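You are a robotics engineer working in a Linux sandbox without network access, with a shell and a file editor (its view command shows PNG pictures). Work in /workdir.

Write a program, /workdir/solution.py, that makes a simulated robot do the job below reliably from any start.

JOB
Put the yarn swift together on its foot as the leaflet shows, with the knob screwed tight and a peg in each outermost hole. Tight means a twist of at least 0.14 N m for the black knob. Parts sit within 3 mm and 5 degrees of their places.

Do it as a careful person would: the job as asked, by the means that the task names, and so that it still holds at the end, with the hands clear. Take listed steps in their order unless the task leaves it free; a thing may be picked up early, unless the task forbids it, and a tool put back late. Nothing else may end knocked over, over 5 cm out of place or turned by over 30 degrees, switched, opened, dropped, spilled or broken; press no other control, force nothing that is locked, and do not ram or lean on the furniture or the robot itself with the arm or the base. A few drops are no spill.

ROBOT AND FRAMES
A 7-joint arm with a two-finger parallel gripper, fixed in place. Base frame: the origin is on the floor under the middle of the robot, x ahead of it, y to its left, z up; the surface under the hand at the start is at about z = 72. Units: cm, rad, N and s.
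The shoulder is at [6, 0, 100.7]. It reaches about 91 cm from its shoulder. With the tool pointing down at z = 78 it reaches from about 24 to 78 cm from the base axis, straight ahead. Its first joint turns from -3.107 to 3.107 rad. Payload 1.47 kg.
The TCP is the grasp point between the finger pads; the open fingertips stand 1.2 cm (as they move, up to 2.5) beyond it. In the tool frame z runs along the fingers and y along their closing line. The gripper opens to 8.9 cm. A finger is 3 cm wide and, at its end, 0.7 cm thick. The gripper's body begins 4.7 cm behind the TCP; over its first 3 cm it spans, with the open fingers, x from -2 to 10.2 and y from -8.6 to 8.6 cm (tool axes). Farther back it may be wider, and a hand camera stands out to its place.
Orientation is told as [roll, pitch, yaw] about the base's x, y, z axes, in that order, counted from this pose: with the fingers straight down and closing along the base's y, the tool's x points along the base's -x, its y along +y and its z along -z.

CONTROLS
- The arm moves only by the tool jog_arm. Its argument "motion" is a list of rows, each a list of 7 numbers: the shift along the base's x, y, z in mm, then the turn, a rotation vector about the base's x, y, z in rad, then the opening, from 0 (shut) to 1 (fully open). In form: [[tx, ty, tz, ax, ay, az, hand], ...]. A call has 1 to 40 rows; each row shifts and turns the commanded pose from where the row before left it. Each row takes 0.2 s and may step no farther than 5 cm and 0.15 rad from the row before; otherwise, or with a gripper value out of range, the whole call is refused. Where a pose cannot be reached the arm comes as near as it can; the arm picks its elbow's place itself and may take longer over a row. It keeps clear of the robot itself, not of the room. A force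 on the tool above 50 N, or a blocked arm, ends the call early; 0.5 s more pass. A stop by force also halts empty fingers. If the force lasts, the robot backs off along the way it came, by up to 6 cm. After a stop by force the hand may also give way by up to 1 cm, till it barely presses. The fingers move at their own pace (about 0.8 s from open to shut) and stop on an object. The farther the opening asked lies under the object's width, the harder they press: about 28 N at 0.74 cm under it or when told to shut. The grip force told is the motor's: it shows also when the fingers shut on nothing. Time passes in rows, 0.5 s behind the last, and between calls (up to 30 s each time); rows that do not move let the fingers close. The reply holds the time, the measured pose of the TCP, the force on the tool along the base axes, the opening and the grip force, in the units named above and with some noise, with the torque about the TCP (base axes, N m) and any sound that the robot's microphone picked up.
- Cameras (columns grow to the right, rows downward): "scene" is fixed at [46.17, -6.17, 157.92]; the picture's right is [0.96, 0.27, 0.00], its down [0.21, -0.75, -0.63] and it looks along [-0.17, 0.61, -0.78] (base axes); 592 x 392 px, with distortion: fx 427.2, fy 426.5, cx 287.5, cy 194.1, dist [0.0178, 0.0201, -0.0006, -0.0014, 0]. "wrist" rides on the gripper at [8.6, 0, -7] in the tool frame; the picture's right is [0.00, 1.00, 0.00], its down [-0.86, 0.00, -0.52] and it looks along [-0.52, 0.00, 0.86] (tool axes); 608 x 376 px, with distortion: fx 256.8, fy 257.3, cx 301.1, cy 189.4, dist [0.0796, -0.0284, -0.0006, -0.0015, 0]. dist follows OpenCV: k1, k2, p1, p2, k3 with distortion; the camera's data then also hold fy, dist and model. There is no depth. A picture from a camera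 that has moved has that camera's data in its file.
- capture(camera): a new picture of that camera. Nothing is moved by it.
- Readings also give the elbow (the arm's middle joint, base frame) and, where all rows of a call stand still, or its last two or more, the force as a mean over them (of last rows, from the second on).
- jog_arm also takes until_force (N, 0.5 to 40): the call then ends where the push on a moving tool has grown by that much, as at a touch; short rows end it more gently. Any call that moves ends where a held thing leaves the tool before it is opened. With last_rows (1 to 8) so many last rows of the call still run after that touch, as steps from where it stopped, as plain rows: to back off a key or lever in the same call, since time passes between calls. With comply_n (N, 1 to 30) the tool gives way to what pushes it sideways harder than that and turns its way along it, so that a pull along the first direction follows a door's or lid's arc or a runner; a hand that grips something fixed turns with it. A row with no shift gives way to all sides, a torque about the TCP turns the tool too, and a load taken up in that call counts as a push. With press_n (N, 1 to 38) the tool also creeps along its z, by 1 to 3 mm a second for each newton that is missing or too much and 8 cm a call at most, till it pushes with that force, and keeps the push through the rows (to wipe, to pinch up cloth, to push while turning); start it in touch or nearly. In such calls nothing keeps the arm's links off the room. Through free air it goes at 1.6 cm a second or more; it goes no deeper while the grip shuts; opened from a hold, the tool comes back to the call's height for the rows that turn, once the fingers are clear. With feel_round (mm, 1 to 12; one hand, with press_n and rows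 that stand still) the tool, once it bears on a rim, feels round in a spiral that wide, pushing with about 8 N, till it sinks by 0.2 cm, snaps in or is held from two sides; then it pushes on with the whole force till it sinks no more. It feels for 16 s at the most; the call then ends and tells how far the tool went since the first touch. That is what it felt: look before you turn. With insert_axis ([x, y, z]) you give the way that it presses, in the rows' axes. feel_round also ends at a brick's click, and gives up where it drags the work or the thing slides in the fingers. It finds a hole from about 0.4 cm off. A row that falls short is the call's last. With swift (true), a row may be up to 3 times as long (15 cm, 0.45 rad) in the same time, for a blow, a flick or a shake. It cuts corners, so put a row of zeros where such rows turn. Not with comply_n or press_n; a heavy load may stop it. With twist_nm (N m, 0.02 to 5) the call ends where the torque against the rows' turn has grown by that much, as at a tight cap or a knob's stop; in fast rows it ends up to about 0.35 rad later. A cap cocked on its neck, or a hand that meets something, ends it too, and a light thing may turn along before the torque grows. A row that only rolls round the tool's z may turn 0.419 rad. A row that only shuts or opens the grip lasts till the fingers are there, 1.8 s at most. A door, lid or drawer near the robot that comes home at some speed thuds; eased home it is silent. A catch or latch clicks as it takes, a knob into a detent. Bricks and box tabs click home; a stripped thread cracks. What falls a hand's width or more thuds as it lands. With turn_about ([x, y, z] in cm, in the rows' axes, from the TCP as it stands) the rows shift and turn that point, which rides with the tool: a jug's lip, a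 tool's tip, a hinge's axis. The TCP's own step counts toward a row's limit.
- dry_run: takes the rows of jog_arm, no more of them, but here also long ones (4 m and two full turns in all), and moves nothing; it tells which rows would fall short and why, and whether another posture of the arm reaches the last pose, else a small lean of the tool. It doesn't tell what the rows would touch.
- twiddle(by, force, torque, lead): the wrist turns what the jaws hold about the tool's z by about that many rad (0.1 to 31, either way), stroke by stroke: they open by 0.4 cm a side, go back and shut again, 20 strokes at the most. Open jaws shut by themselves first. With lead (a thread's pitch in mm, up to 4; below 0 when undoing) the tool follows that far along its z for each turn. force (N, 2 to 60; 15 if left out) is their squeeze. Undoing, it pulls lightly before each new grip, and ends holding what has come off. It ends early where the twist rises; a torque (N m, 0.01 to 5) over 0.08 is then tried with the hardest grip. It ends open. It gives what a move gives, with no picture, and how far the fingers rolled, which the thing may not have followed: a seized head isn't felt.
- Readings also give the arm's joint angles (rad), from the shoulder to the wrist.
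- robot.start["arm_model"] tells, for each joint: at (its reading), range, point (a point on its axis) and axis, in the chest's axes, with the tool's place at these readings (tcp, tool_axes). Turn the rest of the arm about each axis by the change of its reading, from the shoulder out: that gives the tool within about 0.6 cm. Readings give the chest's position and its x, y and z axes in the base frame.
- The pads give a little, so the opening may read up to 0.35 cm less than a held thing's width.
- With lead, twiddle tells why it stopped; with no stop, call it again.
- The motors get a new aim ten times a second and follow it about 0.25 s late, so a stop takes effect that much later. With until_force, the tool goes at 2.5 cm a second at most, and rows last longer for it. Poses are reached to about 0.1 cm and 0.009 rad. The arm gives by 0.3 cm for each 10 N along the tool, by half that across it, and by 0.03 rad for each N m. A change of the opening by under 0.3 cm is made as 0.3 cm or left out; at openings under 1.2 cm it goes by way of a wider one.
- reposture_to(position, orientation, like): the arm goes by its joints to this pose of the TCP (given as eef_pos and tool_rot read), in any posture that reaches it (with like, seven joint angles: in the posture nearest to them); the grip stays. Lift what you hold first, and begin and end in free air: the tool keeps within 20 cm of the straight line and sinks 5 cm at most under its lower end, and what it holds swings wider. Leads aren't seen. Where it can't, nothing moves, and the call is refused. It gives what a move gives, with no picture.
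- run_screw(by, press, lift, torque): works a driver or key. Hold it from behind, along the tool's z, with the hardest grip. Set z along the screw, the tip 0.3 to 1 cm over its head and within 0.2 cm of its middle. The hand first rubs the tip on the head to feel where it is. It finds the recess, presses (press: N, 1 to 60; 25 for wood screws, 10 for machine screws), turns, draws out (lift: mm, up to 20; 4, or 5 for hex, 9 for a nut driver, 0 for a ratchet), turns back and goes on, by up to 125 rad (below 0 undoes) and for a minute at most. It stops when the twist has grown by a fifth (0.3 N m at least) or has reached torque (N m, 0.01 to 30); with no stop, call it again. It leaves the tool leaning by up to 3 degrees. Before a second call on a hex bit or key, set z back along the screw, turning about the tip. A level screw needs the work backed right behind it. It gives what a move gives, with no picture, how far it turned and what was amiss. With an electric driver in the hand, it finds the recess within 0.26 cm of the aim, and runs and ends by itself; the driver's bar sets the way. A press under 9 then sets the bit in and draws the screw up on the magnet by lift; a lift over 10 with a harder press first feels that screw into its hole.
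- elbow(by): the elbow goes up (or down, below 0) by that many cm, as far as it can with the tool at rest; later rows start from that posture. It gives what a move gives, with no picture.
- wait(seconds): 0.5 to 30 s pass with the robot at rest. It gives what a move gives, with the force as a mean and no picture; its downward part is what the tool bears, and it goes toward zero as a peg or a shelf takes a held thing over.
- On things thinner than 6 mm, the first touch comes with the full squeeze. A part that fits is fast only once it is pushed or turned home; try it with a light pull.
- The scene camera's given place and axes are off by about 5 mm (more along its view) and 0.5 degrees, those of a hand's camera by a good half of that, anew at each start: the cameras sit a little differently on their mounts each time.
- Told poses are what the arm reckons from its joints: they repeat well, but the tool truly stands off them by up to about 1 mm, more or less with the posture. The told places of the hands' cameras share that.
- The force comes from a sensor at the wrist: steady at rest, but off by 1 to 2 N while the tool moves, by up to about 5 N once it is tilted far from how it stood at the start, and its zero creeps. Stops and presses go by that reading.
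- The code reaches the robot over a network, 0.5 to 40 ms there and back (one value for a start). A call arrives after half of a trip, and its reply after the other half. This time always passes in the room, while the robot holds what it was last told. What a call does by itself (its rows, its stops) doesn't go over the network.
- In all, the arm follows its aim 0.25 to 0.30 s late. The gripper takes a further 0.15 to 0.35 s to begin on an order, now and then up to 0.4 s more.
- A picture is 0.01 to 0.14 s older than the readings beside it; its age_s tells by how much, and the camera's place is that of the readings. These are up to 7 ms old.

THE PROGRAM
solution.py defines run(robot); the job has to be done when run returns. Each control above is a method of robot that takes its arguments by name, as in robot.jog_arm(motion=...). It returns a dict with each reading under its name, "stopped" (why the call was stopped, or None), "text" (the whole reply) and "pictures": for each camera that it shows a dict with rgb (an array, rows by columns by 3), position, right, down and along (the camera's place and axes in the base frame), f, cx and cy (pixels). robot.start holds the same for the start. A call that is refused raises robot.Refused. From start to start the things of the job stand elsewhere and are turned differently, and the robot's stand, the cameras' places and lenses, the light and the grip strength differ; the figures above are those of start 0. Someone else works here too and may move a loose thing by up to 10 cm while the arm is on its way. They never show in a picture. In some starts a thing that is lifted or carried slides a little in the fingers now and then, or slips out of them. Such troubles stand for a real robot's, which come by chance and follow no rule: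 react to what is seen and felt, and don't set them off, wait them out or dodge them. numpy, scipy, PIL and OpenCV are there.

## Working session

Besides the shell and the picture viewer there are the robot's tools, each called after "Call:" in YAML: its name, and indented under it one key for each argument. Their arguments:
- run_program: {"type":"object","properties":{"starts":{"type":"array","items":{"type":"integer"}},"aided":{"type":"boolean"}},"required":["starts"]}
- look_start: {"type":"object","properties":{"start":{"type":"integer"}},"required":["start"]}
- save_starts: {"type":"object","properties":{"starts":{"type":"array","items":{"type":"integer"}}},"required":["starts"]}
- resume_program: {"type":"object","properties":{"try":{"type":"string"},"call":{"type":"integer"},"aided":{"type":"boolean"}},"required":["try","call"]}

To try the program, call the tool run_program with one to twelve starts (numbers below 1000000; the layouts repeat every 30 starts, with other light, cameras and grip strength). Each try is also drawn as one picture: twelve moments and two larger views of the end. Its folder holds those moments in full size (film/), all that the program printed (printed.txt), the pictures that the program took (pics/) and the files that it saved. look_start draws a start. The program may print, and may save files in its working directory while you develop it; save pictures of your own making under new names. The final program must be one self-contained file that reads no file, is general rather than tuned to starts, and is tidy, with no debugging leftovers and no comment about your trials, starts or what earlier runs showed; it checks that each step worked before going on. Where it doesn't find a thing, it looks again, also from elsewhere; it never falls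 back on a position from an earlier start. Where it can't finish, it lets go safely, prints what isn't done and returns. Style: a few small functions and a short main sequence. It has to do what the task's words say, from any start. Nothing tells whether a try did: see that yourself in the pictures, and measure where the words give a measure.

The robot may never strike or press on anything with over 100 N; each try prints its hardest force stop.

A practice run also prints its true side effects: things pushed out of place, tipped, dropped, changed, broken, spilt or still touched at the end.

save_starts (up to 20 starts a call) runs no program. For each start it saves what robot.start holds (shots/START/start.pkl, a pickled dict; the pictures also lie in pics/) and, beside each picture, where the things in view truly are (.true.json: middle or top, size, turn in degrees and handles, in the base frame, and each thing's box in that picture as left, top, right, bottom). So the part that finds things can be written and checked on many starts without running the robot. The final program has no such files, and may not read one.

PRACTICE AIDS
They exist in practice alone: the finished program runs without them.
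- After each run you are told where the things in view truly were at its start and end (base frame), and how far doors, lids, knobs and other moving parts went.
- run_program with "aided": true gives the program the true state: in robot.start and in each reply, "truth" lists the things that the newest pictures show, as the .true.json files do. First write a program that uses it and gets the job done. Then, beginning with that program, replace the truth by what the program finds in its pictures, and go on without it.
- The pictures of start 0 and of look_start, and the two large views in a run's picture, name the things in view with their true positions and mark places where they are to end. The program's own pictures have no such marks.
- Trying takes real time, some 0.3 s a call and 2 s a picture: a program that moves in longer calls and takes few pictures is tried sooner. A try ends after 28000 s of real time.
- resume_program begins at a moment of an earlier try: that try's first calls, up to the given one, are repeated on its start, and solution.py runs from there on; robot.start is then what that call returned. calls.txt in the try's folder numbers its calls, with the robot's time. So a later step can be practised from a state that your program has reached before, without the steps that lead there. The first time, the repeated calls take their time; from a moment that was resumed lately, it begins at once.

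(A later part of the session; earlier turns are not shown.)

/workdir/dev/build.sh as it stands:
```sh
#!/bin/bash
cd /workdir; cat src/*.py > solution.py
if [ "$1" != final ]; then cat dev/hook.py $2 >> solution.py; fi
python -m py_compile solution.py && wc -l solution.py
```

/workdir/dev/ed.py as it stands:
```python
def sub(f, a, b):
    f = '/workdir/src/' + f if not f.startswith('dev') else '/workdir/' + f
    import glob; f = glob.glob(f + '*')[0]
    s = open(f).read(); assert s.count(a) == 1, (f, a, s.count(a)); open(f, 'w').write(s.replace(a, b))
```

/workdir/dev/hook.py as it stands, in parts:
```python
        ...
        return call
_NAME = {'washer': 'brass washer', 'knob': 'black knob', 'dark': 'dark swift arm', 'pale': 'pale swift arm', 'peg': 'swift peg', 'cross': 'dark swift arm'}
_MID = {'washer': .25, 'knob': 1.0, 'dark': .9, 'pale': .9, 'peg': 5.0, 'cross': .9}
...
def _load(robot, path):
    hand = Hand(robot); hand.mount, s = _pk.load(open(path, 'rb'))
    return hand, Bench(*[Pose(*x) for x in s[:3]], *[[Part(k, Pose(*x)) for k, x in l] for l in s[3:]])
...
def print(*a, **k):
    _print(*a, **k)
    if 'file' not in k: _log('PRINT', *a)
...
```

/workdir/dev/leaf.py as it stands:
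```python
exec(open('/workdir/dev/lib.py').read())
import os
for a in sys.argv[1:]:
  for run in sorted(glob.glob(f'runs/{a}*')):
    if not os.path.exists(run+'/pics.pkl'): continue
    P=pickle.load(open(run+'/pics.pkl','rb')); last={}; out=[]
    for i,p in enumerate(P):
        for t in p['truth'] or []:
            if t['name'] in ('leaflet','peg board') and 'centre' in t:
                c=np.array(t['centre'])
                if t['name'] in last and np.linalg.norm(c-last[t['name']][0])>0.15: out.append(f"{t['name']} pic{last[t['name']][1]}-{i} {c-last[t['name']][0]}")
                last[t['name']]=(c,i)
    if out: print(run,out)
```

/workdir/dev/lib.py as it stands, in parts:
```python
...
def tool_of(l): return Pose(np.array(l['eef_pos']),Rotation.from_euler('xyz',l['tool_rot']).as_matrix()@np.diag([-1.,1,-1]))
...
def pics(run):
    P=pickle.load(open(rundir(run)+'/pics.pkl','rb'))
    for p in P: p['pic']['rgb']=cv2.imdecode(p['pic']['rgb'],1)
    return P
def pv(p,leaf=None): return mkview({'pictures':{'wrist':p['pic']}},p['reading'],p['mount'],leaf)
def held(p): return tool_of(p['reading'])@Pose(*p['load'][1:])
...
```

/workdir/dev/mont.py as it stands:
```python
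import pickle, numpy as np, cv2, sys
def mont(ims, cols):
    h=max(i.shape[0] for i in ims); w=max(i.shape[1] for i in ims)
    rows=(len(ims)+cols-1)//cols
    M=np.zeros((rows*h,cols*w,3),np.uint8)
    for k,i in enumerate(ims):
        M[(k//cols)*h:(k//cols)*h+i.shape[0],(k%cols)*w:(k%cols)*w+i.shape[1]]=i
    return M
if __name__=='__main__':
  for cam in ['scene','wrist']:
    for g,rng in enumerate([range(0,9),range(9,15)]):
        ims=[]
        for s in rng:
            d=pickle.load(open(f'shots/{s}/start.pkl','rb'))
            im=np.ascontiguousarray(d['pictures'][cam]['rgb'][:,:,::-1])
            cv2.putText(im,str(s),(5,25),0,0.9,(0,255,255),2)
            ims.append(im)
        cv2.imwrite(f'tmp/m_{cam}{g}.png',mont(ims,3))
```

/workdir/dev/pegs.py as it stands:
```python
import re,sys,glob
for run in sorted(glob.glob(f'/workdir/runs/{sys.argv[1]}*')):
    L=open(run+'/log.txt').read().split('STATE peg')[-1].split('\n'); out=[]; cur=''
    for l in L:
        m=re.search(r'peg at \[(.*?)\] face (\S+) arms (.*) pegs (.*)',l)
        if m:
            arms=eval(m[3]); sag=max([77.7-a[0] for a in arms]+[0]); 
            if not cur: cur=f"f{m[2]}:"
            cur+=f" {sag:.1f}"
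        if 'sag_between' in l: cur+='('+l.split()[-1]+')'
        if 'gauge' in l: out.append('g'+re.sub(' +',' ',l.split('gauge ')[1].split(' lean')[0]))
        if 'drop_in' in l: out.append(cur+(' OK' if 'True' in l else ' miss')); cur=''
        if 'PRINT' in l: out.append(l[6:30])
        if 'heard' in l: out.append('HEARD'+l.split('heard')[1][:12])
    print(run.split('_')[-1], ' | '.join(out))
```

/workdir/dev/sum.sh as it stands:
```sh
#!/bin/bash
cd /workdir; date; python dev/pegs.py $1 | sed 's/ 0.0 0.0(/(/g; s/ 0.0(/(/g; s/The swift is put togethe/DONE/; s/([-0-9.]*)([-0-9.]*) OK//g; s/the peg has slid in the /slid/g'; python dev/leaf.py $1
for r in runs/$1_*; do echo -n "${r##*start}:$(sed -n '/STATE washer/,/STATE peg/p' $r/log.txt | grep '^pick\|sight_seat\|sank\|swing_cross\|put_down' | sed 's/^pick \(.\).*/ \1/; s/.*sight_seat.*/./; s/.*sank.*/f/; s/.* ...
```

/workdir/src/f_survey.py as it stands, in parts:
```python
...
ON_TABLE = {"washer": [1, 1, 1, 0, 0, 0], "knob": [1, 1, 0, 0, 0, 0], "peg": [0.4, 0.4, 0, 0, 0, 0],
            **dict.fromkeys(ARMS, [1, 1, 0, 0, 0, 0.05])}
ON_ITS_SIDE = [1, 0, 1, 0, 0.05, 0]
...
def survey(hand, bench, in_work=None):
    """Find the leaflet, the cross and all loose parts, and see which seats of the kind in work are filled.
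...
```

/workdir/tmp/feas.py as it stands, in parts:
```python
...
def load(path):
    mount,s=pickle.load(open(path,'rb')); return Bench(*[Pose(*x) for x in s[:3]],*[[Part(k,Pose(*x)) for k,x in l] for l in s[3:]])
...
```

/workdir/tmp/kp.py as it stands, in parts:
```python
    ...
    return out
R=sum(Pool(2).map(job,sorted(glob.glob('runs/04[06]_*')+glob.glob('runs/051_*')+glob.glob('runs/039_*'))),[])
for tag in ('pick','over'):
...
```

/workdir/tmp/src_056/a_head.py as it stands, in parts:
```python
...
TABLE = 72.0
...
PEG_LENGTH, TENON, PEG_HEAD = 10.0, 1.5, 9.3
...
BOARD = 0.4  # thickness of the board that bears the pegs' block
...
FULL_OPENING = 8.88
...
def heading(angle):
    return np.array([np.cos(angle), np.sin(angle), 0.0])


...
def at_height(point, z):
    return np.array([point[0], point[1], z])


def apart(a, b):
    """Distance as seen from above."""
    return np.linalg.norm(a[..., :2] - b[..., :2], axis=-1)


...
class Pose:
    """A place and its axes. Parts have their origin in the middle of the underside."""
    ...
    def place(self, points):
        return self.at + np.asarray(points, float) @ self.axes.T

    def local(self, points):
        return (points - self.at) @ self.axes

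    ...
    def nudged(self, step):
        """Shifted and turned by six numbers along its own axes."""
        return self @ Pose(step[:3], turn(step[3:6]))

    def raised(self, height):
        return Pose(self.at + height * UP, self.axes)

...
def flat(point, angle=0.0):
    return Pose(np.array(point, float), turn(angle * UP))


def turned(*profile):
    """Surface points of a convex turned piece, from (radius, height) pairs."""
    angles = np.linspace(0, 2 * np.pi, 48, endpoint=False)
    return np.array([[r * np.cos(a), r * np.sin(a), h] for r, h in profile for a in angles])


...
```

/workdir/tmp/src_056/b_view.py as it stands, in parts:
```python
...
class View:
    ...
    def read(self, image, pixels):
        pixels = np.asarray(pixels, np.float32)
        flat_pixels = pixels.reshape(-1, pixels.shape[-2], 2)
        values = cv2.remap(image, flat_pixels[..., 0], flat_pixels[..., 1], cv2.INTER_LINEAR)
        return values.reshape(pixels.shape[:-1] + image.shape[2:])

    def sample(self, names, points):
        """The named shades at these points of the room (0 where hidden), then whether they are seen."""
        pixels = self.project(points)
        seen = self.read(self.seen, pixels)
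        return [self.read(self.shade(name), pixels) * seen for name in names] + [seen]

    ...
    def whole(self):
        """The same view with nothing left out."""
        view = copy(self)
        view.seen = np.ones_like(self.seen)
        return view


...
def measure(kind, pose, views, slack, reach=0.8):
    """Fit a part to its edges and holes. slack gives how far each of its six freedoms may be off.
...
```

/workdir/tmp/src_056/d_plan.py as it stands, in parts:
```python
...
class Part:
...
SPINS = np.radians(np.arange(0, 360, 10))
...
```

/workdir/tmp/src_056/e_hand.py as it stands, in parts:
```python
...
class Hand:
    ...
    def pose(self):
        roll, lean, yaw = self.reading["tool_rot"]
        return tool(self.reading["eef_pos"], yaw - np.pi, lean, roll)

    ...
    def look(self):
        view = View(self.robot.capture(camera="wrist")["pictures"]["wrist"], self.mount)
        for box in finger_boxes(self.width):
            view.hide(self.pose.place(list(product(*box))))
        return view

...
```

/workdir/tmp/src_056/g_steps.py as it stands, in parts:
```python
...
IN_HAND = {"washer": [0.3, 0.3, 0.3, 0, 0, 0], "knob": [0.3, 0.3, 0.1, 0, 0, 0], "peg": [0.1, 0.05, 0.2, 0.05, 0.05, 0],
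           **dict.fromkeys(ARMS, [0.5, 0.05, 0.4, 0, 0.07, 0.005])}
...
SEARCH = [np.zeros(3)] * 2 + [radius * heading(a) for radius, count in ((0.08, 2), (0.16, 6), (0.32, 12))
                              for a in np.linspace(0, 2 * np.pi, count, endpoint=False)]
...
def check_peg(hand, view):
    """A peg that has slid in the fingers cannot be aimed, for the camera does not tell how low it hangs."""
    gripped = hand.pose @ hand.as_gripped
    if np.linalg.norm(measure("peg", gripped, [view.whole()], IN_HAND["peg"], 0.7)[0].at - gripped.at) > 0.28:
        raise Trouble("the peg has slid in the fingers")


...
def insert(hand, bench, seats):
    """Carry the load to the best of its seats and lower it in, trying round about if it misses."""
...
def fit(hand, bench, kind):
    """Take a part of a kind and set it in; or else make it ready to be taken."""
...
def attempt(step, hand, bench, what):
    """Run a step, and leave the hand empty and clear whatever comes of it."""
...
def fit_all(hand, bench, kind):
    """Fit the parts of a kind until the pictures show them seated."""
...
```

```bash
cd /workdir; dev/sum.sh 057; echo; sed -n '/STATE knob/,$p' runs/057_start156/log.txt | grep -v 'sight peg\|measure foot\|measure cross\|find_cross' | cut -c1-220 | head -80
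```

```text
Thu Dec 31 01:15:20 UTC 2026
start150 slid | f-90: | f90: | f-90: | f90: | DONE
start151 f-80: | f90: | f50: | f-90: | DONE
start152 f-90: | f90: | Not done: peg (not found
start153 f-90: | f90: | f-90: | f40: | DONE
start154 f90: | f-90: | f-90: | f90: | DONE
start155 slid | f-90: | f90: | slid | f-90: | f70: | DONE
start156 a part slipped out of th | the knob is not where it | Not done: knob, peg (not
start157 f90: | f-90: | f-90: | f90: | DONE
start158 f-90: | f90: | f-90: | f70: | DONE
start159 f-90: | f90: | f-90: | f90: | DONE
start160 slid | f-90: | f90: | f-90: | f70: | DONE
start161 f90: | f-90: | f-90: | f90: | DONE
150: w. d d. p. k. | 151: w.f kP d.f p.f k. | 152: w. d. p p. k. | 153: w.f d. p. k. | 154: w.f d. p. k. | 155: w. d.f p. k. | 156: w.f d.f p. k.f...f.f.f.f..f.f.f. k | 157: w. d. p. k. | 158: w. d. p.f k. | 159: w. d.f p. k. | 160: w.f kP d. p. k. | 161: w. d.f p. k. | 

STATE knob 95
pick knob
  [97] pic 30 [32.29, 31.65, 85.06] [0.0, 0.407, -1.749]
  [99] pic 31 [46.05, 29.25, 85.02] [0.002, 0.398, -1.747]
    measure knob [39.41 31.23 72.  ] ang 0.0 tilt 0.0 moved [0.12 0.02 0.  ] share 0.66 views 2 | err [-0.09  0.03  0.  ] truetilt 0
    measure knob [39.33 31.24 72.4 ] ang 0.0 tilt 0.0 moved [0.04 0.02 0.  ] share 0.76 views 2 | err [-0.17  0.04  0.4 ] truetilt 0
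  [101] pic 32 [39.17, 30.52, 79.82] [0.0, 0.396, -1.74]
    measure knob [39.39 31.3  72.4 ] ang 0.0 tilt 0.0 moved [0.06 0.06 0.  ] share 0.77 views 1 | err [-0.11  0.1   0.4 ] truetilt 0
  [102] jog_arm t=245.5 [39.22, 30.54, 75.35] F [0.2, -0.2, 0.0] w 4.6    
insert
  [106] pic 33 [37.34, 40.06, 85.12] [-0.002, 0.403, -2.187]
    measure knob [37.78 40.76 82.13] ang -125.3 tilt 0.2 moved [ 0.03  0.11 -0.03] share 0.91 views 1 | err [-0.02  0.16  0.33] truetilt 0
    measure knob [37.78 40.76 82.13] ang -125.3 tilt 0.2 moved [ 0.03  0.11 -0.03] share 0.91 views 1 | err [-0.02  0.16  0.33] truetilt 0
    sight_seat [37.78 40.68 79.6 ] shift [0. 0. 0.]
  [111] jog_arm t=260.1 [37.37, 40.01, 83.78] F [0.4, 0.8, 1.0] w 3.12 stopped in row 4: TOUCH   
  [112] jog_arm t=261.2 [37.37, 40.04, 83.74] F [0.9, 1.8, 0.1] w 3.12 stopped in row 3: TOUCH   
  [113] jog_arm t=269.2 [37.37, 40.04, 83.73] F [0.3, 0.4, 0.7] w 3.12 stopped in row 3: it sank and bears again, or is held from two sides   [0.0, 0.0, -0.01]
  [114] jog_arm t=270.2 [37.37, 40.04, 83.73] F [0.2, 0.1, 0.8] w 3.12 stopped in row 3: TOUCH   
  [117] pic 34 [37.31, 39.9, 85.2] [0.002, 0.405, -2.185]
    measure knob [37.82 40.65 82.2 ] ang -125.2 tilt 0.1 moved [ 0.09  0.17 -0.04] share 0.90 views 1 | err [0.02 0.16 0.4 ] truetilt 0
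    measure knob [37.82 40.65 82.18] ang -125.2 tilt 0.1 moved [ 0.05  0.05 -0.03] share 0.90 views 1 | err [0.02 0.15 0.38] truetilt 0
    sight_seat [37.78 40.67 79.6 ] shift [0. 0. 0.]
  [122] jog_arm t=282.4 [37.23, 39.85, 84.14] F [-0.1, 0.1, 0.1] w 3.12 stopped in row 2: TOUCH   
  [123] jog_arm t=300.0 [37.21, 39.81, 83.72] F [-0.8, 1.1, 0.4] w 3.04    [-0.05, -0.12, -0.08]
  [124] jog_arm t=301.2 [37.2, 39.79, 83.72] F [-0.7, 0.6, 0.8] w 3.04 stopped in row 3: TOUCH   
  [127] pic 35 [37.29, 39.97, 85.2] [0.005, 0.407, -2.185]
    measure knob [37.92 40.92 82.2 ] ang -125.3 tilt 0.3 moved [ 0.2   0.37 -0.04] share 0.92 views 1 | err [0.02 0.12 0.3 ] truetilt 0
    measure knob [37.92 40.92 82.17] ang -125.3 tilt 0.3 moved [ 0.11  0.19 -0.03] share 0.92 views 1 | err [0.01 0.12 0.27] truetilt 0
    sight_seat [37.78 40.66 79.6 ] shift [0. 0. 0.]
  [130] jog_arm t=309.9 [37.19, 39.8, 83.73] F [0.3, 0.7, 0.8] w 3.04 stopped in row 4: TOUCH   
  [131] jog_arm t=311.1 [37.19, 39.8, 83.73] F [0.1, 0.7, 1.1] w 3.04 stopped in row 3: TOUCH   
  [132] jog_arm t=328.2 [36.99, 39.52, 83.66] F [-3.4, 0.9, 5.5] w 3.04    [-0.19, -0.27, -0.07]
  [133] jog_arm t=329.4 [36.98, 39.5, 83.65] F [-1.6, 1.5, 1.1] w 3.04 stopped in row 3: TOUCH   
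  [136] pic 36 [37.15, 39.74, 85.18] [-0.002, 0.409, -2.183]
    measure knob [37.97 41.03 82.17] ang -125.0 tilt 0.3 moved [ 0.4   0.69 -0.05] share 0.97 views 1 | err [-0.04  0.13  0.37] truetilt 2
    measure knob [37.96 41.03 82.14] ang -125.0 tilt 0.3 moved [ 0.19  0.32 -0.04] share 0.99 views 1 | err [-0.04  0.12  0.34] truetilt 2
    sight_seat [37.76 40.67 79.6 ] shift [0. 0. 0.]
  [145] jog_arm t=349.7 [36.84, 39.32, 84.17] F [-0.4, -0.4, 1.6] w 3.04 stopped in row 3: TOUCH   
  [146] jog_arm t=356.7 [36.96, 39.44, 83.74] F [0.2, 0.6, 0.6] w 3.04 stopped in row 3: it sank and bears again, or is held from two sides   [0.09, 0.09, -0.44]
  [147] jog_arm t=357.6 [36.95, 39.44, 83.74] F [0.2, 0.2, 1.0] w 3.04 stopped in row 2: TOUCH   
  [150] pic 37 [36.92, 39.35, 85.17] [0.004, 0.41, -2.181]
    measure knob [37.8  40.69 82.16] ang -125.1 tilt 0.4 moved [ 0.44  0.74 -0.06] share 0.96 views 1 | err [-0.01  0.19  0.36] truetilt 0
    measure knob [37.79 40.69 82.13] ang -125.1 tilt 0.4 moved [ 0.04  0.05 -0.03] share 0.96 views 1 | err [-0.02  0.18  0.33] truetilt 0
    sight_seat [37.76 40.69 79.6 ] shift [0. 0. 0.]
  [154] jog_arm t=368.4 [36.96, 39.46, 83.79] F [-0.5, 0.0, 0.9] w 3.04 stopped in row 5: TOUCH   
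  [155] jog_arm t=369.3 [36.96, 39.46, 83.79] F [-0.3, 0.0, 0.6] w 3.04 stopped in row 2: TOUCH   
  [156] jog_arm t=377.8 [36.99, 39.44, 83.76] F [-0.4, 0.9, 0.7] w 3.04 stopped in row 3: it sank and bears again, or is held from two sides   [0.05, -0.03, -0.01]
  [157] jog_arm t=378.9 [36.99, 39.45, 83.76] F [-0.3, 0.2, 0.6] w 3.04 stopped in row 3: TOUCH   
  [160] pic 38 [36.95, 39.32, 85.21] [-0.002, 0.407, -2.19]
    measure knob [37.81 40.66 82.19] ang -125.4 tilt 0.2 moved [ 0.45  0.74 -0.06] share 0.94 views 1 | err [0.01 0.16 0.39] truetilt 0
    measure knob [37.81 40.65 82.17] ang -125.4 tilt 0.2 moved [-0.   -0.   -0.03] share 0.96 views 1 | err [0.01 0.15 0.37] truetilt 0
    sight_seat [37.78 40.68 79.6 ] shift [0. 0. 0.]
  [165] jog_arm t=391.4 [36.94, 39.49, 83.81] F [0.9, 0.1, -2.5] w 3.04 stopped in row 4: TOUCH   
  [166] jog_arm t=392.7 [36.92, 39.54, 83.85] F [0.6, -0.4, 0.6] w 3.04 stopped in row 4: TOUCH   
  [167] jog_arm t=402.7 [36.92, 39.38, 83.78] F [0.8, 0.5, 1.2] w 3.04 stopped in row 3: it sank and bears again, or is held from two sides   [-0.01, -0.16, -0.06]
  [168] jog_arm t=403.9 [36.93, 39.38, 83.77] F [0.6, 0.2, 0.9] w 3.04 stopped in row 3: TOUCH   
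  [171] pic 39 [37.0, 39.36, 85.24] [0.003, 0.407, -2.185]
    measure knob [37.93 40.7  82.22] ang -125.3 tilt 0.2 moved [ 0.5   0.75 -0.06] share 0.91 views 1 | err [0.02 0.1  0.42] truetilt 2
    measure knob [37.92 40.69 82.17] ang -125.3 tilt 0.2 moved [ 0.05  0.   -0.02] share 0.91 views 1 | err [0.01 0.09 0.37] truetilt 2
    sight_seat [37.8  40.66 79.6 ] shift [0. 0. 0.]
  [178] jog_arm t=420.1 [36.69, 39.26, 84.18] F [-0.5, -0.7, 2.4] w 3.04 stopped in row 3: TOUCH   
  [179] jog_arm t=430.0 [36.93, 39.42, 83.8] F [0.4, 0.6, 0.7] w 3.04 stopped in row 3: it sank and bears again, or is held from two sides   [0.22, 0.17, -0.38]
  [180] jog_arm t=430.9 [36.93, 39.42, 83.8] F [0.3, 0.2, 1.0] w 3.04 stopped in row 2: TOUCH   
  [183] pic 40 [36.89, 39.33, 85.17] [0.002, 0.405, -2.183]
    measure knob [37.83 40.69 82.14] ang -125.1 tilt 0.1 moved [ 0.52  0.77 -0.07] share 0.97 views 1 | err [0.03 0.19 0.44] truetilt 0
    measure knob [37.83 40.69 82.12] ang -125.1 tilt 0.1 moved [ 0.02  0.02 -0.03] share 0.97 views 1 | err [0.03 0.19 0.42] truetilt 0
    sight_seat [37.81 40.68 79.6 ] shift [0. 0. 0.]
  [193] jog_arm t=452.4 [36.71, 39.11, 83.75] F [-0.1, 0.5, 0.0] w 3.04 stopped in row 3: TOUCH   
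  [194] jog_arm t=469.6 [36.72, 39.06, 83.7] F [-1.1, 2.3, 2.4] w 3.04    [-0.02, -0.06, -0.03]
  [195] jog_arm t=470.5 [36.75, 39.08, 83.7] F [0.2, 3.0, 0.6] w 3.04 stopped in row 2: TOUCH   
  [198] pic 41 [36.9, 39.29, 85.21] [0.004, 0.403, -2.189]
    measure knob [38.   40.91 82.19] ang -125.5 tilt 0.2 moved [ 0.67  1.04 -0.06] share 0.96 views 1 | err [-0.    0.11  0.39] truetilt 1
    measure knob [38.   40.91 82.16] ang -125.5 tilt 0.2 moved [ 0.14  0.27 -0.03] share 0.96 views 1 | err [-0.01  0.11  0.36] truetilt 1
    sight_seat [37.78 40.69 79.6 ] shift [0. 0. 0.]
  [201] jog_arm t=479.0 [36.79, 38.94, 84.14] F [-0.3, 0.2, 0.8] w 3.04 stopped in row 3: TOUCH   
  [202] jog_arm t=485.2 [36.72, 39.09, 83.7] F [0.3, 1.0, 1.2] w 3.04 stopped in row 3: it sank and bears again, or is held from two sides   [-0.11, 0.1, -0.43]
  [203] jog_arm t=486.2 [36.72, 39.09, 83.7] F [0.3, 0.3, 0.9] w 3.04 stopped in row 3: TOUCH   
  [206] pic 42 [36.72, 39.05, 85.25] [-0.002, 0.403, -2.189]
    measure knob [37.8  40.68 82.22] ang -125.4 tilt 0.2 moved [ 0.67  1.04 -0.07] share 0.97 views 1 | err [0.   0.08 0.32] truetilt 1
    measure knob [37.8  40.68 82.2 ] ang -125.4 tilt 0.2 moved [-0.   -0.   -0.03] share 0.97 views 1 | err [0.   0.08 0.3 ] truetilt 1
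```

```bash
cd /workdir && sed -n '/STATE peg/,$p' runs/057_start152/log.txt | grep -v 'measure foot\|measure cross\|find_cross\|is_seated\|views 3' | cut -c1-220 | head -70
```

```text
STATE peg 140
pick peg
  [142] pic 43 [60.48, 44.48, 92.64] [0.0, 0.096, 2.966]
  [144] pic 44 [58.29, 30.96, 92.63] [0.0, 0.096, 2.966]
    measure peg [59.58 37.86 72.5 ] ang 0.0 tilt 0.0 moved [0.01 0.02 0.  ] share 0.82 views 2 | err [-0.02 -0.04  0.  ] truetilt 0
  [146] pic 45 [59.48, 37.87, 86.99] [0.001, 0.106, 2.966]
    measure peg [59.57 37.86 72.5 ] ang 0.0 tilt 0.0 moved [-0.    0.01  0.  ] share 0.94 views 1 | err [-0.03 -0.04  0.  ] truetilt 0
  [147] jog_arm t=487.3 [59.49, 37.91, 82.72] F [0.2, -0.6, 0.0] w 2.81    
insert
  [151] pic 46 [30.47, 62.19, 92.2] [0.0, 0.096, -2.747]
    measure peg [30.51 62.19 82.  ] ang -157.4 tilt 0.4 moved [-0.02 -0.02  0.02] share 0.93 views 1 | err [ 0.04  0.   -0.  ] truetilt 0
    measure peg [30.5  62.19 81.98] ang -157.4 tilt 0.4 moved [-0.03 -0.03  0.  ] share 0.94 views 1 | err [ 0.03 -0.   -0.02] truetilt 0
    centred_on_hole [31.72 62.68 78.  ] shift [ 0.03 -0.01  0.  ] False
    sight_hole [31.71 62.7  78.  ] shift [0.02 0.01 0.  ]
  [157] pic 47 [31.57, 62.65, 90.1] [-0.002, 0.105, -2.756]
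      peg at [-0.02  0.01  1.88] face -90 arms [[77.7, 79.5], [77.7, 79.5]] pegs [(84.9, 0)]
    measure peg [31.69 62.69 79.89] ang -157.9 tilt 0.2 moved [-0.01 -0.04  0.01] share 0.94 views 1 | err [-0.02 -0.02 -0.01] truetilt 0
  [158] jog_arm t=507.8 [31.56, 62.63, 89.17] F [0.4, -0.5, -0.2] w 1.72    
  [159] pic 48 [31.56, 62.63, 89.17] [-0.002, 0.105, -2.756]
      peg at [-0.03 -0.01  0.95] face -90 arms [[77.7, 79.5], [77.7, 79.5]] pegs [(84.0, 0)]
    sag_between 0.03
  [160] jog_arm t=510.1 [31.57, 62.63, 88.82] F [0.3, -0.4, -0.1] w 1.72    
  [161] pic 49 [31.57, 62.63, 88.82] [-0.002, 0.105, -2.756]
      peg at [-0.02 -0.01  0.6 ] face -90 arms [[77.7, 79.5], [77.7, 79.5]] pegs [(83.6, 0)]
    sag_between 0.01
  [162] jog_arm t=512.8 [31.56, 62.66, 88.42] F [0.4, -0.3, -0.5] w 1.72    
    drop_in True
    let_go peg [31.68 62.72 78.2 ] F [0.4, -0.3, -0.5]
survey peg
  [166] pic 50 [20.02, 57.88, 106.02] [0.0, 0.0, -0.717]
  [168] pic 51 [36.8, 51.19, 106.01] [0.004, 0.122, -2.284]
  [170] pic 52 [49.25, 33.64, 105.99] [-0.003, -0.003, 2.422]
    sight peg [60.12 43.19 72.5 ]  [ 0.02 -0.01  0.  ] ; [57.19 40.79 72.5 ]  [-0.01 -0.01  0.  ] ; [62.53 40.24 72.5 ]  [ 0.03 -0.06  0.  ] ;
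pick peg
  [172] pic 53 [52.71, 46.14, 92.54] [-0.002, 0.002, -2.445]
  [174] pic 54 [61.63, 35.4, 92.62] [0.002, 0.002, -2.445]
    measure peg [57.17 40.83 72.5 ] ang 0.0 tilt 0.0 moved [-0.02  0.04  0.  ] share 0.97 views 2 | err [-0.03  0.03  0.  ] truetilt 0
  [176] pic 55 [57.16, 40.83, 87.07] [0.001, -0.002, -2.446]
    measure peg [57.17 40.83 72.5 ] ang 0.0 tilt 0.0 moved [ 0. -0.  0.] share 0.79 views 1 | err [-0.03  0.03  0.  ] truetilt 0
  [177] jog_arm t=547.7 [57.17, 40.85, 82.61] F [0.5, -0.8, 0.3] w 2.75    
insert
  [181] pic 56 [42.9, 32.3, 92.13] [0.0, 0.002, -2.752]
    measure peg [42.82 32.23 82.14] ang -157.7 tilt 0.4 moved [-0.08 -0.07  0.12] share 0.68 views 1 | err [-1.76 -0.75 -4.16] truetilt 7
    measure peg [42.79 32.23 82.02] ang -157.7 tilt 0.7 moved [-0.11 -0.07  0.  ] share 0.60 views 1 | err [-1.76 -0.73 -4.28] truetilt 7
    centred_on_hole [44.02 32.74 78.  ] shift [ 0.03 -0.03  0.  ] False
    sight_hole [44.02 32.72 78.  ] shift [ 0.03 -0.05  0.  ]
  [191] pic 57 [44.06, 32.63, 89.93] [-0.009, 0.009, -2.752]
      peg at [ 0.01 -0.03  1.82] face 90 arms [[77.7, 79.5], [77.7, 79.5]] pegs [(83.0, 0), (89.1, 7)]
    measure peg [44.08 32.73 79.95] ang -157.7 tilt 0.8 moved [-0.01 -0.01  0.13] share 0.62 views 1 | err [-1.65 -0.63 -4.15] truetilt 7
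  [192] jog_arm t=574.5 [44.07, 32.65, 89.13] F [0.1, -0.3, 0.1] w 1.33    
  [193] pic 58 [44.07, 32.65, 89.13] [-0.009, 0.009, -2.752]
      peg at [ 0.02 -0.01  1.02] face 90 arms [[77.7, 79.5], [77.7, 79.5]] pegs [(83.0, 0), (88.3, 7)]
    sag_between 0.03
  [194] jog_arm t=576.9 [44.07, 32.65, 88.78] F [0.3, -0.6, -0.1] w 1.33    
  [195] pic 59 [44.07, 32.65, 88.78] [-0.009, 0.009, -2.752]
      peg at [ 0.02 -0.01  0.67] face 90 arms [[77.7, 79.5], [77.7, 79.5]] pegs [(83.0, 0), (88.0, 7)]
    sag_between 0.00
  [196] jog_arm t=579.5 [44.08, 32.66, 88.27] F [0.3, -0.4, -0.1] w 1.33    
    drop_in True
    let_go peg [44.06 32.73 78.16] F [0.3, -0.4, -0.1]
survey peg
  [200] pic 60 [20.04, 57.98, 105.98] [0.001, 0.004, -0.716]
  [202] pic 61 [36.88, 51.28, 105.97] [0.005, 0.119, -2.288]
  [204] pic 62 [49.31, 33.62, 106.01] [-0.007, -0.002, 2.426]
    sight peg [60.07 43.2  72.5 ]  [-0.03 -0.    0.  ] ; [62.48 40.26 72.5 ]  [-0.02 -0.04  0.  ] ;
  [206] pic 63 [16.35, 61.16, 106.0] [0.002, 0.002, -0.721]
  [208] pic 64 [33.23, 54.63, 105.98] [0.003, 0.12, -2.285]
  [210] pic 65 [45.64, 36.96, 106.0] [-0.002, -0.002, 2.426]
    sight peg [60.08 43.16 72.5 ]  [-0.02 -0.04  0.  ] ; [62.48 40.27 72.5 ]  [-0.02 -0.03  0.  ] ;
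  [212] pic 66 [20.53, 52.85, 105.99] [-0.003, 0.0, -0.726]
```

```bash
cd /workdir && cat dev/show.py | head -30; cat dev/lib.py | head -40; grep -n "BOARD" tmp/src_046/*.py; cat dev/knobs.py
```

```text
import sys; sys.path.insert(0,'dev')
from mont import *
P=pickle.load(open(sys.argv[1]+'/expl.pkl','rb')); names=sys.argv[2:]
ims=[]
for n,r,_ in P:
    if names and n not in names: continue
    im=np.ascontiguousarray(r['pictures']['wrist']['rgb'][::-1,::-1,::-1]); cv2.putText(im,n,(5,366),0,0.6,(0,255,255),1); ims.append(im)
cv2.imwrite('tmp/a.png',mont(ims,3))
import glob, pickle, time, sys
exec(''.join(open(f).read() for f in sorted(glob.glob('/workdir/src/*.py'))))
sys.path.insert(0,'/workdir/dev')
from mont import mont
np.set_printoptions(suppress=True,linewidth=220,precision=2)
def tool_of(l): return Pose(np.array(l['eef_pos']),Rotation.from_euler('xyz',l['tool_rot']).as_matrix()@np.diag([-1.,1,-1]))
def mkview(r,l,mount=np.zeros(6),leaf=None):
    v=View(r['pictures']['wrist'],mount)
    for b in finger_boxes(l['gripper_width']): v.hide(tool_of(l).place(list(product(*b))))
    if leaf is not None: v.hide(leaflet_corners(leaf))
    return v
def rundir(a): return sorted(glob.glob(f'/workdir/runs/{a}*'))[-1] if not a.startswith('runs') else a
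def pics(run):
    P=pickle.load(open(rundir(run)+'/pics.pkl','rb'))
    for p in P: p['pic']['rgb']=cv2.imdecode(p['pic']['rgb'],1)
    return P
def pv(p,leaf=None): return mkview({'pictures':{'wrist':p['pic']}},p['reading'],p['mount'],leaf)
def held(p): return tool_of(p['reading'])@Pose(*p['load'][1:])
def bgr(p,name='',draw=None):
    im=np.ascontiguousarray(p['pic']['rgb'][:,:,::-1])
    if draw: draw(im)
    im=np.ascontiguousarray(im[::-1,::-1]); cv2.putText(im,str(name),(5,366),0,0.6,(0,255,255),1); return im
tmp/src_046/a_head.py:33:BOARD = 0.4  # thickness of the board that bears the pegs' block
tmp/src_046/f_survey.py:43:        guesses = [flat(at_height(guess.at, TABLE + BOARD * (z > TABLE + BOARD / 2))) for guess, z in zip(guesses, heights)]
import re,sys,glob
for a in sys.argv[1:]:
  for run in sorted(glob.glob(f'/workdir/runs/{a}*')):
    try: L=open(run+'/log.txt').read().split('STATE knob')[1].split('STATE peg')[0].split('\n')
    except Exception: continue
    out=[]; on=False
    for l in L:
        if l.startswith('insert'): on=True
        if not on: continue
        if 'measure knob' in l and 'views 1' in l: e='k'+l.split('| err ')[-1].split(' true')[0]
        if 'measure cross' in l and 'views 1' in l: out.append(e+' c'+l.split('| err ')[-1].split(' dyaw')[0].split(' true')[0])
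        m=re.search(r'jog_arm t=\S+ \[(.*?)\]',l)
        if m: out.append(m[1].split(', ')[2]+('T' if 'TOUCH' in l else 'F' if 'felt' in l or 'feel' in l else ''))
        m=re.search(r'let_go knob \[(.*?)\]',l)
        if m: out.append('GO '+m[1].split()[2]); on=False
    print(run.split('/')[-1].replace('start',''),re.sub(' +',' ',' '.join(out)))
```

```bash
cd /workdir && python - <<'EOF'
import pickle, cv2, numpy as np
P=pickle.load(open('runs/057_start152/pics.pkl','rb')); Q=pickle.load(open('runs/057_start156/pics.pkl','rb'))
g=lambda p: cv2.imdecode(p['pic']['rgb'],1)[...,::-1]
cv2.imwrite('tmp/a.png', np.vstack([np.hstack([g(P[46]),g(P[56])]), np.hstack([g(Q[30]),g(Q[31])])]))
EOF
```

```text
(no output)
```

View /workdir/tmp/a.png

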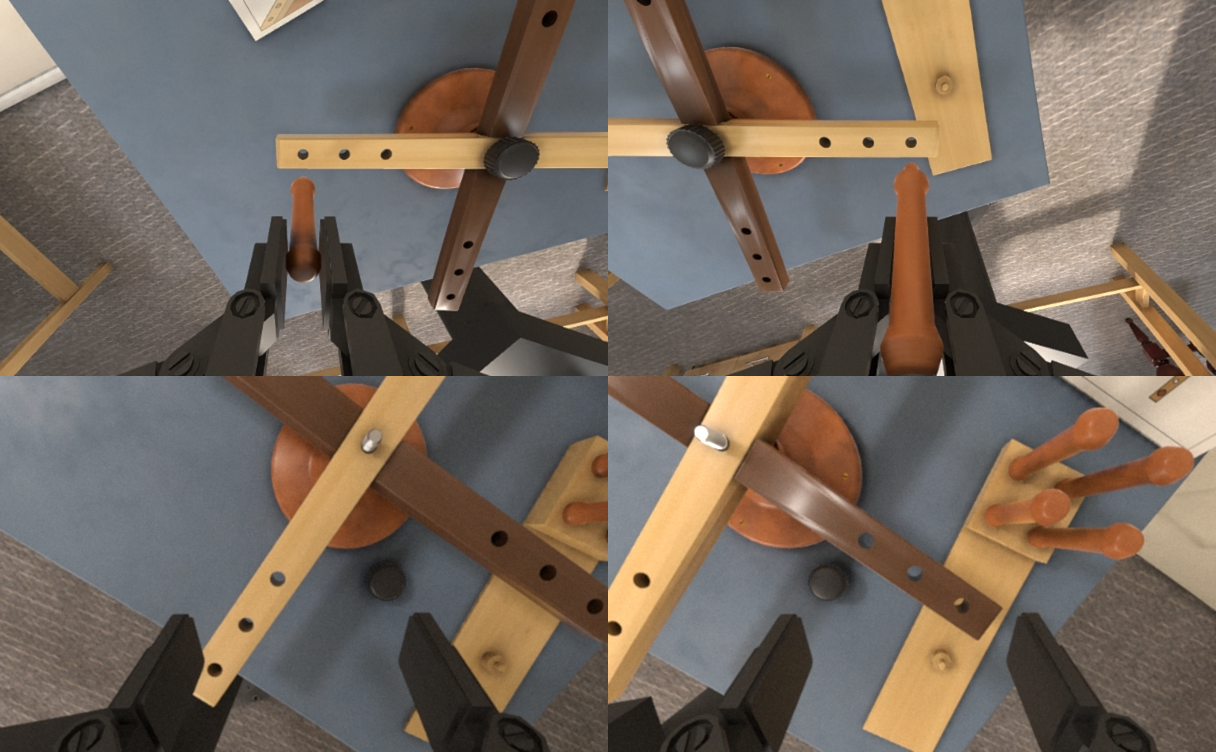

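```bash
cd /workdir && python - <<'EOF'
import glob,re,collections
seen={}
for run in sorted(glob.glob('runs/0[2-9]*')):
    try: L=open(run+'/log.txt').read().split('\n')
    except Exception: continue
    if not any(l.startswith('STATE washer') for l in L): continue
    kind=None; ev=[]; picks=collections.Counter()
    for l in L:
        m=re.match(r'pick (\w+)',l)
        if m: kind=m[1]; picks[kind]+=1
        if 'PRINT' in l and 'slipped' in l: ev.append('OUT:'+kind+str(picks[kind]))
        if 'PRINT' in l and 'slid' in l: ev.append('slid')
    seen[run.split('/')[1]]=(ev,picks['peg'])
print(len(seen), len({k.split('start')[1] for k in seen}), 'peg picks', sum(v[1] for v in seen.values()))
print(' | '.join(k.replace('_start','_')+' '+','.join(v[0]) for k,v in seen.items() if any('OUT' in e for e in v[0])))
EOF
sed -n '/STATE peg/,$p' runs/057_start152/log.txt | grep -n 'truetilt' | head -0; sed -n '176,182p' runs/057_start152/calls.txt | cut -c1-300
```

```text
86 66 peg picks 341
033_1 OUT:pale1 | 033_11 OUT:washer1 | 033_13 OUT:pale1 | 035_14 OUT:washer1,OUT:pale1 | 035_35 OUT:washer1,OUT:washer2 | 039_30 OUT:pale1 | 039_41 OUT:washer1 | 039_43 OUT:pale1,slid,slid | 046_36 OUT:dark1 | 051_94 OUT:dark1,slid | 053_120 OUT:dark1 | 053_131 OUT:dark1,slid,slid | 057_150 OUT:dark1,slid | 057_152 OUT:pale1 | 057_156 OUT:knob1
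176 543.3 s capture
177 547.7 s jog_arm
178 549.2 s jog_arm
179 551.0 s jog_arm
180 553.9 s jog_arm
181 553.9 s capture
182 555.6 s jog_arm
```

```bash
cd /workdir && cat > tmp/kb.py <<'EOF'
import sys; sys.path.insert(0,'dev')
from lib import *
import re
rows=[]
for run in sorted(glob.glob('runs/05[137]_*')+glob.glob('runs/04[06]_*')+glob.glob('runs/039_*')):
    L=open(run+'/log.txt').read()
    ids=[(int(a),int(b)) for a,b in re.findall(r'pick knob\n(?:.*\n)*?  \[\d+\] pic (\d+) .*\n(?:.*\n)*?  \[\d+\] pic (\d+) ',L)]
    P=pickle.load(open(run+'/pics.pkl','rb'))
    for a,b in ids:
        T=[t for p in (P[a],P[b]) for t in (p['truth'] or []) if t['name']=='black knob']
        if not T: continue
        for p in (P[a],P[b]):
            if p['pic']['rgb'].ndim<3: p['pic']['rgb']=cv2.imdecode(p['pic']['rgb'],1)
        V=[pv(P[a]),pv(P[b])]; c=np.array(T[0]['centre'])
        ring=np.array([at_height(c,TABLE+.2)+2.3*heading(x) for x in SPINS])
        tb,tm,seen=np.sum([v.sample(['table','timber'],ring) for v in V],axis=0)
        rows.append((round(c[2]-1,1),round(tb.sum()/seen.sum(),2),round(tm.sum()/seen.sum(),2),run[5:].replace('start','')))
for z in sorted({r[0] for r in rows}):
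    R=sorted(r for r in rows if r[0]==z); print(z,len(R),[r[1:] for r in R[:6]],'...',[r[1:] for r in R[-3:]])
EOF
python tmp/kb.py
```

```text
72.0 70 [(np.float32(0.57), np.float32(0.4), '051_103'), (np.float32(0.58), np.float32(0.41), '051_103'), (np.float32(0.58), np.float32(0.42), '051_103'), (np.float32(0.64), np.float32(0.34), '051_103'), (np.float32(0.79), np.float32(0.0), '057_157'), (np.float32(0.8), np.float32(0.0), '057_160')] ... [(np.float32(0.98), np.float32(0.0), '051_96'), (np.float32(0.98), np.float32(0.0), '057_156'), (np.float32(0.99), np.float32(0.0), '039_36')]
72.4 7 [(np.float32(0.0), np.float32(0.99), '051_102'), (np.float32(0.0), np.float32(1.0), '046_72'), (np.float32(0.42), np.float32(0.32), '051_98'), (np.float32(0.44), np.float32(0.32), '057_158'), (np.float32(0.47), np.float32(0.34), '039_38'), (np.float32(0.47), np.float32(0.34), '040_38')] ... [(np.float32(0.47), np.float32(0.34), '039_38'), (np.float32(0.47), np.float32(0.34), '040_38'), (np.float32(0.47), np.float32(0.34), '046_38')]
80.3 1 [(np.float32(0.0), np.float32(1.0), '057_156')] ... [(np.float32(0.0), np.float32(1.0), '057_156')]
```

```bash
cd /workdir && cat > tmp/pf.py <<'EOF'
import sys; sys.path.insert(0,'dev')
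from lib import *
import re
W=[]
for run in sorted(glob.glob('runs/05[137]_*')+glob.glob('runs/04[06]_*')):
    P=pickle.load(open(run+'/pics.pkl','rb')); W+=[p['reading']['gripper_width'] for p in P if p['load'] and p['load'][0]=='peg']
print('widths',np.percentile(W,[0,1,2,5,50,100]),len(W))
P=pics('057_start152'); p=P[56]; v=pv(p).whole(); h=held(p); T=[t for t in p['truth'] if t['name']=='swift peg' and t['tilt']>3][0]
tl=tool_of(p['reading']); print(T, tl.local(np.array(T['centre'])), tl.local(h.place([0,0,5])))
for x in (-1.2,0,1.2):
    for up in (0,1.5,3,4.5):
        t=time.time(); g=h.nudged(np.array([x,0,up,0,0,0])); r,s=measure('peg',g,[v],[0.5,0.05,0.7,0.05,0.1,0],0.7)
        print(x,up,round(s,2),r.place([0,0,5])-T['centre'],round(np.degrees(r.tilt),1),round(time.time()-t,2))
EOF
python tmp/pf.py
```

```text
widths [1.33 1.63 1.64 1.67 1.72 1.73] 849
{'name': 'swift peg', 'centre': [44.6, 33.0, 91.3], 'size': [1.8, 1.8, 10.0], 'yaw': -76.0, 'tilt': 7, 'foot_top_z': [86.2, 96.4]} [ 1.84 -0.    0.83] [-0.02 -0.    5.11]
-1.2 0 0.57 [-1.16 -0.5  -3.82] 7.4 0.09
-1.2 1.5 0.65 [-0.64 -0.28 -2.3 ] 4.0 0.09
-1.2 3 0.67 [-0.26 -0.12 -1.1 ] 0.5 0.12
-1.2 4.5 0.91 [0.3  0.12 0.5 ] 4.3 0.08
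0 0 0.68 [-1.61 -0.68 -3.8 ] 0.2 0.07
0 1.5 0.64 [-1.12 -0.47 -2.27] 4.0 0.23
0 3 0.91 [-0.12 -0.06 -0.02] 5.3 0.14
0 4.5 0.7 [-0.62 -0.27  0.85] 1.3 0.13
1.2 0 0.71 [-1.91 -0.8  -3.67] 4.4 0.08
1.2 1.5 0.23 [-2.21 -0.99 -2.44] 2.6 0.15
1.2 3 0.31 [-2.36 -0.86 -0.74] 4.7 0.09
1.2 4.5 0.32 [-2.15 -0.77  0.49] 3.2 0.14
```

```bash
cd /workdir/dev && python - <<'EOF'
from ed import sub
sub('g_', '''    guesses = [hand.pose @ hand.as_gripped, hand.held]
''', '''    guesses = [hand.pose @ hand.as_gripped, hand.held]
    if hand.width < PEG_SHAFT:
        guesses += [guesses[0].nudged(np.array([x, 0, up, 0, 0, 0])) for x in (0, -1, 1) for up in (1, 2, 3, 4, 5)]
''')
sub('g_', '''    if np.linalg.norm(measure("peg", gripped, [view.whole()], IN_HAND["peg"], 0.7)[0].at - gripped.at) > 0.28:
''', '''    seen = measure("peg", gripped, [view.whole()], IN_HAND["peg"], 0.7)[0]
    if hand.width < PEG_SHAFT or np.linalg.norm(seen.at - gripped.at) > 0.28:
''')
sub('a_', '''PEG_LENGTH, TENON, PEG_HEAD = 10.0, 1.5, 9.3
''', '''PEG_LENGTH, TENON, PEG_HEAD = 10.0, 1.5, 9.3
PEG_SHAFT = 1.45  # the fingers shut this far only on a peg's shaft, not on its head
''')
sub('g_', '''    for offset in SEARCH:
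''', '''    for offset in SEARCH[:3] if kind == "knob" else SEARCH:
''')
sub('f_', '''    """As measure, for a part at rest. The knob may lie on the table or on the board."""
    heights = (TABLE, TABLE + BOARD) if kind == "knob" else (guess.at[2],)
    slack = ON_TABLE[kind] if guess.tilt < 1 else ON_ITS_SIDE
    fits = [measure(kind, guess.raised(z - guess.at[2]), views, slack, reach) for z in heights]
    return max(fits, key=lambda fit: fit[1])
''', '''    """As measure, for a part at rest. Whether the knob lies on the table or on the board shows also in the colour round it."""
    if kind != "knob":
        return measure(kind, guess, views, ON_TABLE[kind] if guess.tilt < 1 else ON_ITS_SIDE, reach)
    low, high = (measure(kind, flat(at_height(guess.at, z)), views, ON_TABLE[kind], reach) for z in (TABLE, TABLE + BOARD))
    table, seen = np.sum([view.sample(["table"], low[0].place(turned((2.3, 0.2)))) for view in views], axis=(0, 2))
    return low if low[1] + table / max(seen, 1) > high[1] + 0.5 else high
''')
EOF
cd /workdir; cp runs/057_start152/state_peg.pkl tmp/st.pkl; cat > tmp/x.py <<'EOF'

def _run(robot):
    hand, bench = _load(robot, '/workdir/tmp/st.pkl')
    hand.opening = FULL_OPENING
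    fit_all(hand, bench, 'peg')
EOF
dev/build.sh dev tmp/x.py
```

```text
1460 solution.py
```

Call:
resume_program:
  try: "057_start152"
  call: 140
  aided: true

```text
start 152: the program ran to its end; ended at 814 s after 171 calls; force stops 0; side effects: none; picture: runs/058_start152/film.png
truly, at the start (base frame, cm): brass washer middle [48.3, 31.1, 73.4], turned -51.0 degrees; dark swift arm middle [22.7, 63.1, 72.9], turned -48.0 degrees; pale swift arm middle [19.6, 71.3, 72.9], turned -47.0 degrees; swift peg middle [62.5, 40.3, 77.5], turned -51.0 degrees; swift peg middle [60.1, 43.2, 77.5], turned -51.0 degrees; swift peg middle [59.6, 37.9, 77.5], turned -51.0 degrees; swift peg middle [57.2, 40.8, 77.5], turned -51.0 degrees; black knob middle [38.1, 60.8, 73.0], turned 179.0 degrees
truly, at the end (base frame, cm): dark swift arm middle [37.9, 47.7, 78.6], turned -68.0 degrees; pale swift arm middle [37.9, 47.7, 78.6], turned 22.0 degrees; swift peg middle [22.9, 41.6, 83.0], turned 102.0 degrees; swift peg middle [52.8, 53.9, 83.0], turned 2.0 degrees; swift peg middle [31.7, 62.7, 83.0], turned -20.0 degrees; swift peg middle [44.1, 32.8, 83.0], turned -69.0 degrees; black knob middle [37.8, 47.7, 80.6], turned -138.0 degrees; peg board middle [51.8, 33.9, 73.0], turned -51.0 degrees; leaflet middle [60.0, 63.3, 85.3], turned -42.0 degrees; light switch rocker middle [74.6, 64.7, 119.3], turned to 7.0 degrees (shut -7.0, open 7.0)
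truly, parts that move: light switch rocker turns from -7 (shut) to 7 (open) degrees: 7 at the start, 7 to 7 on the way, 7 at the end
the peg has slid in the fingers; looking again
the peg has slid in the fingers; looking again
```

```bash
cd /workdir && grep -n -A32 -m1 'PRINT the peg has slid' runs/058_start152/log.txt | grep -v 'views 3' | cut -c1-200; grep -B4 'PRINT the peg has slid' runs/058_start152/log.txt | cut -c1-200;  grep -A14 'PRINT the peg has slid' runs/058_start152/log.txt | tail -14| cut -c1-200
```

```text
56:PRINT the peg has slid in the fingers; looking again
57-put_down
58-  [40] pic 14 [56.3, 40.05, 86.67] [-0.007, 0.0, -2.45]
59-    measure peg [55.8  40.46 76.69] ang -140.4 tilt 4.1 moved [-0.42  0.39  0.15] share 0.90 views 1 | err [ 0.04 -0.   -0.02] truetilt 4
60-    measure peg [55.8  40.46 76.69] ang -140.4 tilt 4.1 moved [-0.42  0.39  0.15] share 0.90 views 1 | err [ 0.04 -0.   -0.02] truetilt 4
61-    centred_on_hole [57.2  40.84 72.5 ] shift [0. 0. 0.] True
62-  [46] jog_arm t=563.1 [57.26, 40.88, 82.49] F [0.5, -0.5, 0.1] w 1.68    
63-    let_go peg [57.2  40.84 72.49] F [0.5, -0.5, 0.1]
64-survey peg
65-  [50] pic 15 [20.01, 57.81, 105.96] [0.005, 0.0, -0.716]
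66-  [52] pic 16 [36.83, 51.2, 106.05] [0.0, 0.124, -2.286]
67-  [54] pic 17 [49.27, 33.69, 106.0] [0.0, -0.005, 2.424]
68-    find_cross [23.]
72-    is_seated False peg
74-    is_seated True peg
76-    is_seated False peg
78-    is_seated False peg
79-    sight peg [60.13 43.21 72.5 ]  [ 0.03 -0.09  0.  ] ; [57.17 40.8  72.5 ]  [-0.03 -0.    0.  ] ; [62.53 40.25 72.5 ]  [ 0.03 -0.05  0.  ] ;
80-pick peg
81-  [56] pic 18 [52.72, 46.21, 92.6] [0.003, 0.0, -2.445]
82-  [58] pic 19 [61.58, 35.41, 92.6] [-0.003, 0.002, -2.445]
83-    measure peg [57.15 40.8  72.5 ] ang 0.0 tilt 0.0 moved [-0.02  0.01  0.  ] share 0.95 views 2 | err [-0.05  0.    0.  ] truetilt 0
84-  [60] pic 20 [57.18, 40.82, 87.09] [-0.002, 0.002, -2.44]
85-    measure peg [57.15 40.82 72.5 ] ang 0.0 tilt 0.0 moved [-0.    0.01  0.  ] share 0.77 views 1 | err [-0.05  0.02  0.  ] truetilt 0
86-  [61] jog_arm t=598.3 [57.22, 40.77, 82.62] F [0.6, -0.6, 0.4] w 2.75    
87-insert
88-  [65] pic 21 [42.94, 32.24, 92.14] [0.002, 0.002, -2.749]
  [34] jog_arm t=540.7 [57.27, 40.85, 82.62] F [0.3, -0.7, 0.1] w 2.75    
insert
  [38] pic 13 [43.0, 32.38, 92.09] [0.005, 0.002, -2.744]
    measure peg [42.75 32.85 82.19] ang -157.2 tilt 3.4 moved [-0.24  0.52  0.23] share 0.89 views 1 | err [ 0.03 -0.04  0.08] truetilt 3
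PRINT the peg has slid in the fingers; looking again
--
  [61] jog_arm t=598.3 [57.22, 40.77, 82.62] F [0.6, -0.6, 0.4] w 2.75    
insert
  [65] pic 21 [42.94, 32.24, 92.14] [0.002, 0.002, -2.749]
    measure peg [42.71 32.81 82.28] ang -157.5 tilt 3.8 moved [-0.2   0.6   0.27] share 0.93 views 1 | err [-0.02 -0.01 -0.03] truetilt 4
PRINT the peg has slid in the fingers; looking again
put_down
  [67] pic 22 [56.35, 40.03, 86.61] [0.002, -0.001, -2.444]
    measure peg [55.87 40.43 76.68] ang -140.0 tilt 3.8 moved [-0.44  0.46  0.2 ] share 0.87 views 1 | err [-0.01 -0.01 -0.13] truetilt 4
    measure peg [55.87 40.43 76.68] ang -140.0 tilt 3.8 moved [-0.44  0.46  0.2 ] share 0.87 views 1 | err [-0.01 -0.01 -0.13] truetilt 4
    centred_on_hole [57.19 40.75 72.5 ] shift [0. 0. 0.] True
  [74] jog_arm t=622.9 [57.23, 40.86, 82.51] F [0.4, -0.4, 0.0] w 1.68    
    let_go peg [57.19 40.75 72.56] F [0.4, -0.4, 0.0]
survey peg
  [78] pic 23 [20.12, 57.93, 106.0] [-0.005, 0.0, -0.712]
  [80] pic 24 [36.81, 51.18, 106.04] [0.001, 0.121, -2.292]
  [82] pic 25 [49.25, 33.74, 105.97] [0.002, 0.002, 2.426]
    find_cross [23.]
    measure foot [37.76 47.72 72.  ] ang 0.0 tilt 0.0 moved [ 0.02 -0.02  0.  ] share 0.59 views 3 
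    measure cross [37.83 47.72 77.7 ] ang 22.5 tilt 0.0 moved [ 0.07 -0.    0.  ] share 0.78 views 3 | err [0.03 0.02 0.  ] truetilt 0
```

```bash
cd /workdir && cat > tmp/x.py <<'EOF'

def _run(robot):
    hand, bench = _load(robot, '/workdir/tmp/st.pkl')
    p = _pk.load(open('/workdir/runs/057_start152/pics.pkl', 'rb'))[56]
    hand.opening = 0.0; hand.load = Part('peg', Pose(*p['load'][1:])); hand.as_gripped = hand.load.pose
    hand.taken_from = flat([57.17, 40.83, 72.5], -2.445)
    bench.loose = [q for q in bench.loose if q.kind != 'peg' or (apart(q.pose.at, hand.taken_from.at) > 1 and apart(q.pose.at, np.array([59.58, 37.86])) > 1)]
    bench.fitted.append(Part('peg', flat(at_height(bench.cross.local(np.array([31.7, 62.7, 78.])), 0.3))))
    attempt(lambda h, b, w: check_peg(h, h.look()), hand, bench, None)
    survey(hand, bench, 'peg')
EOF
dev/build.sh dev tmp/x.py
```

```text
1465 solution.py
```

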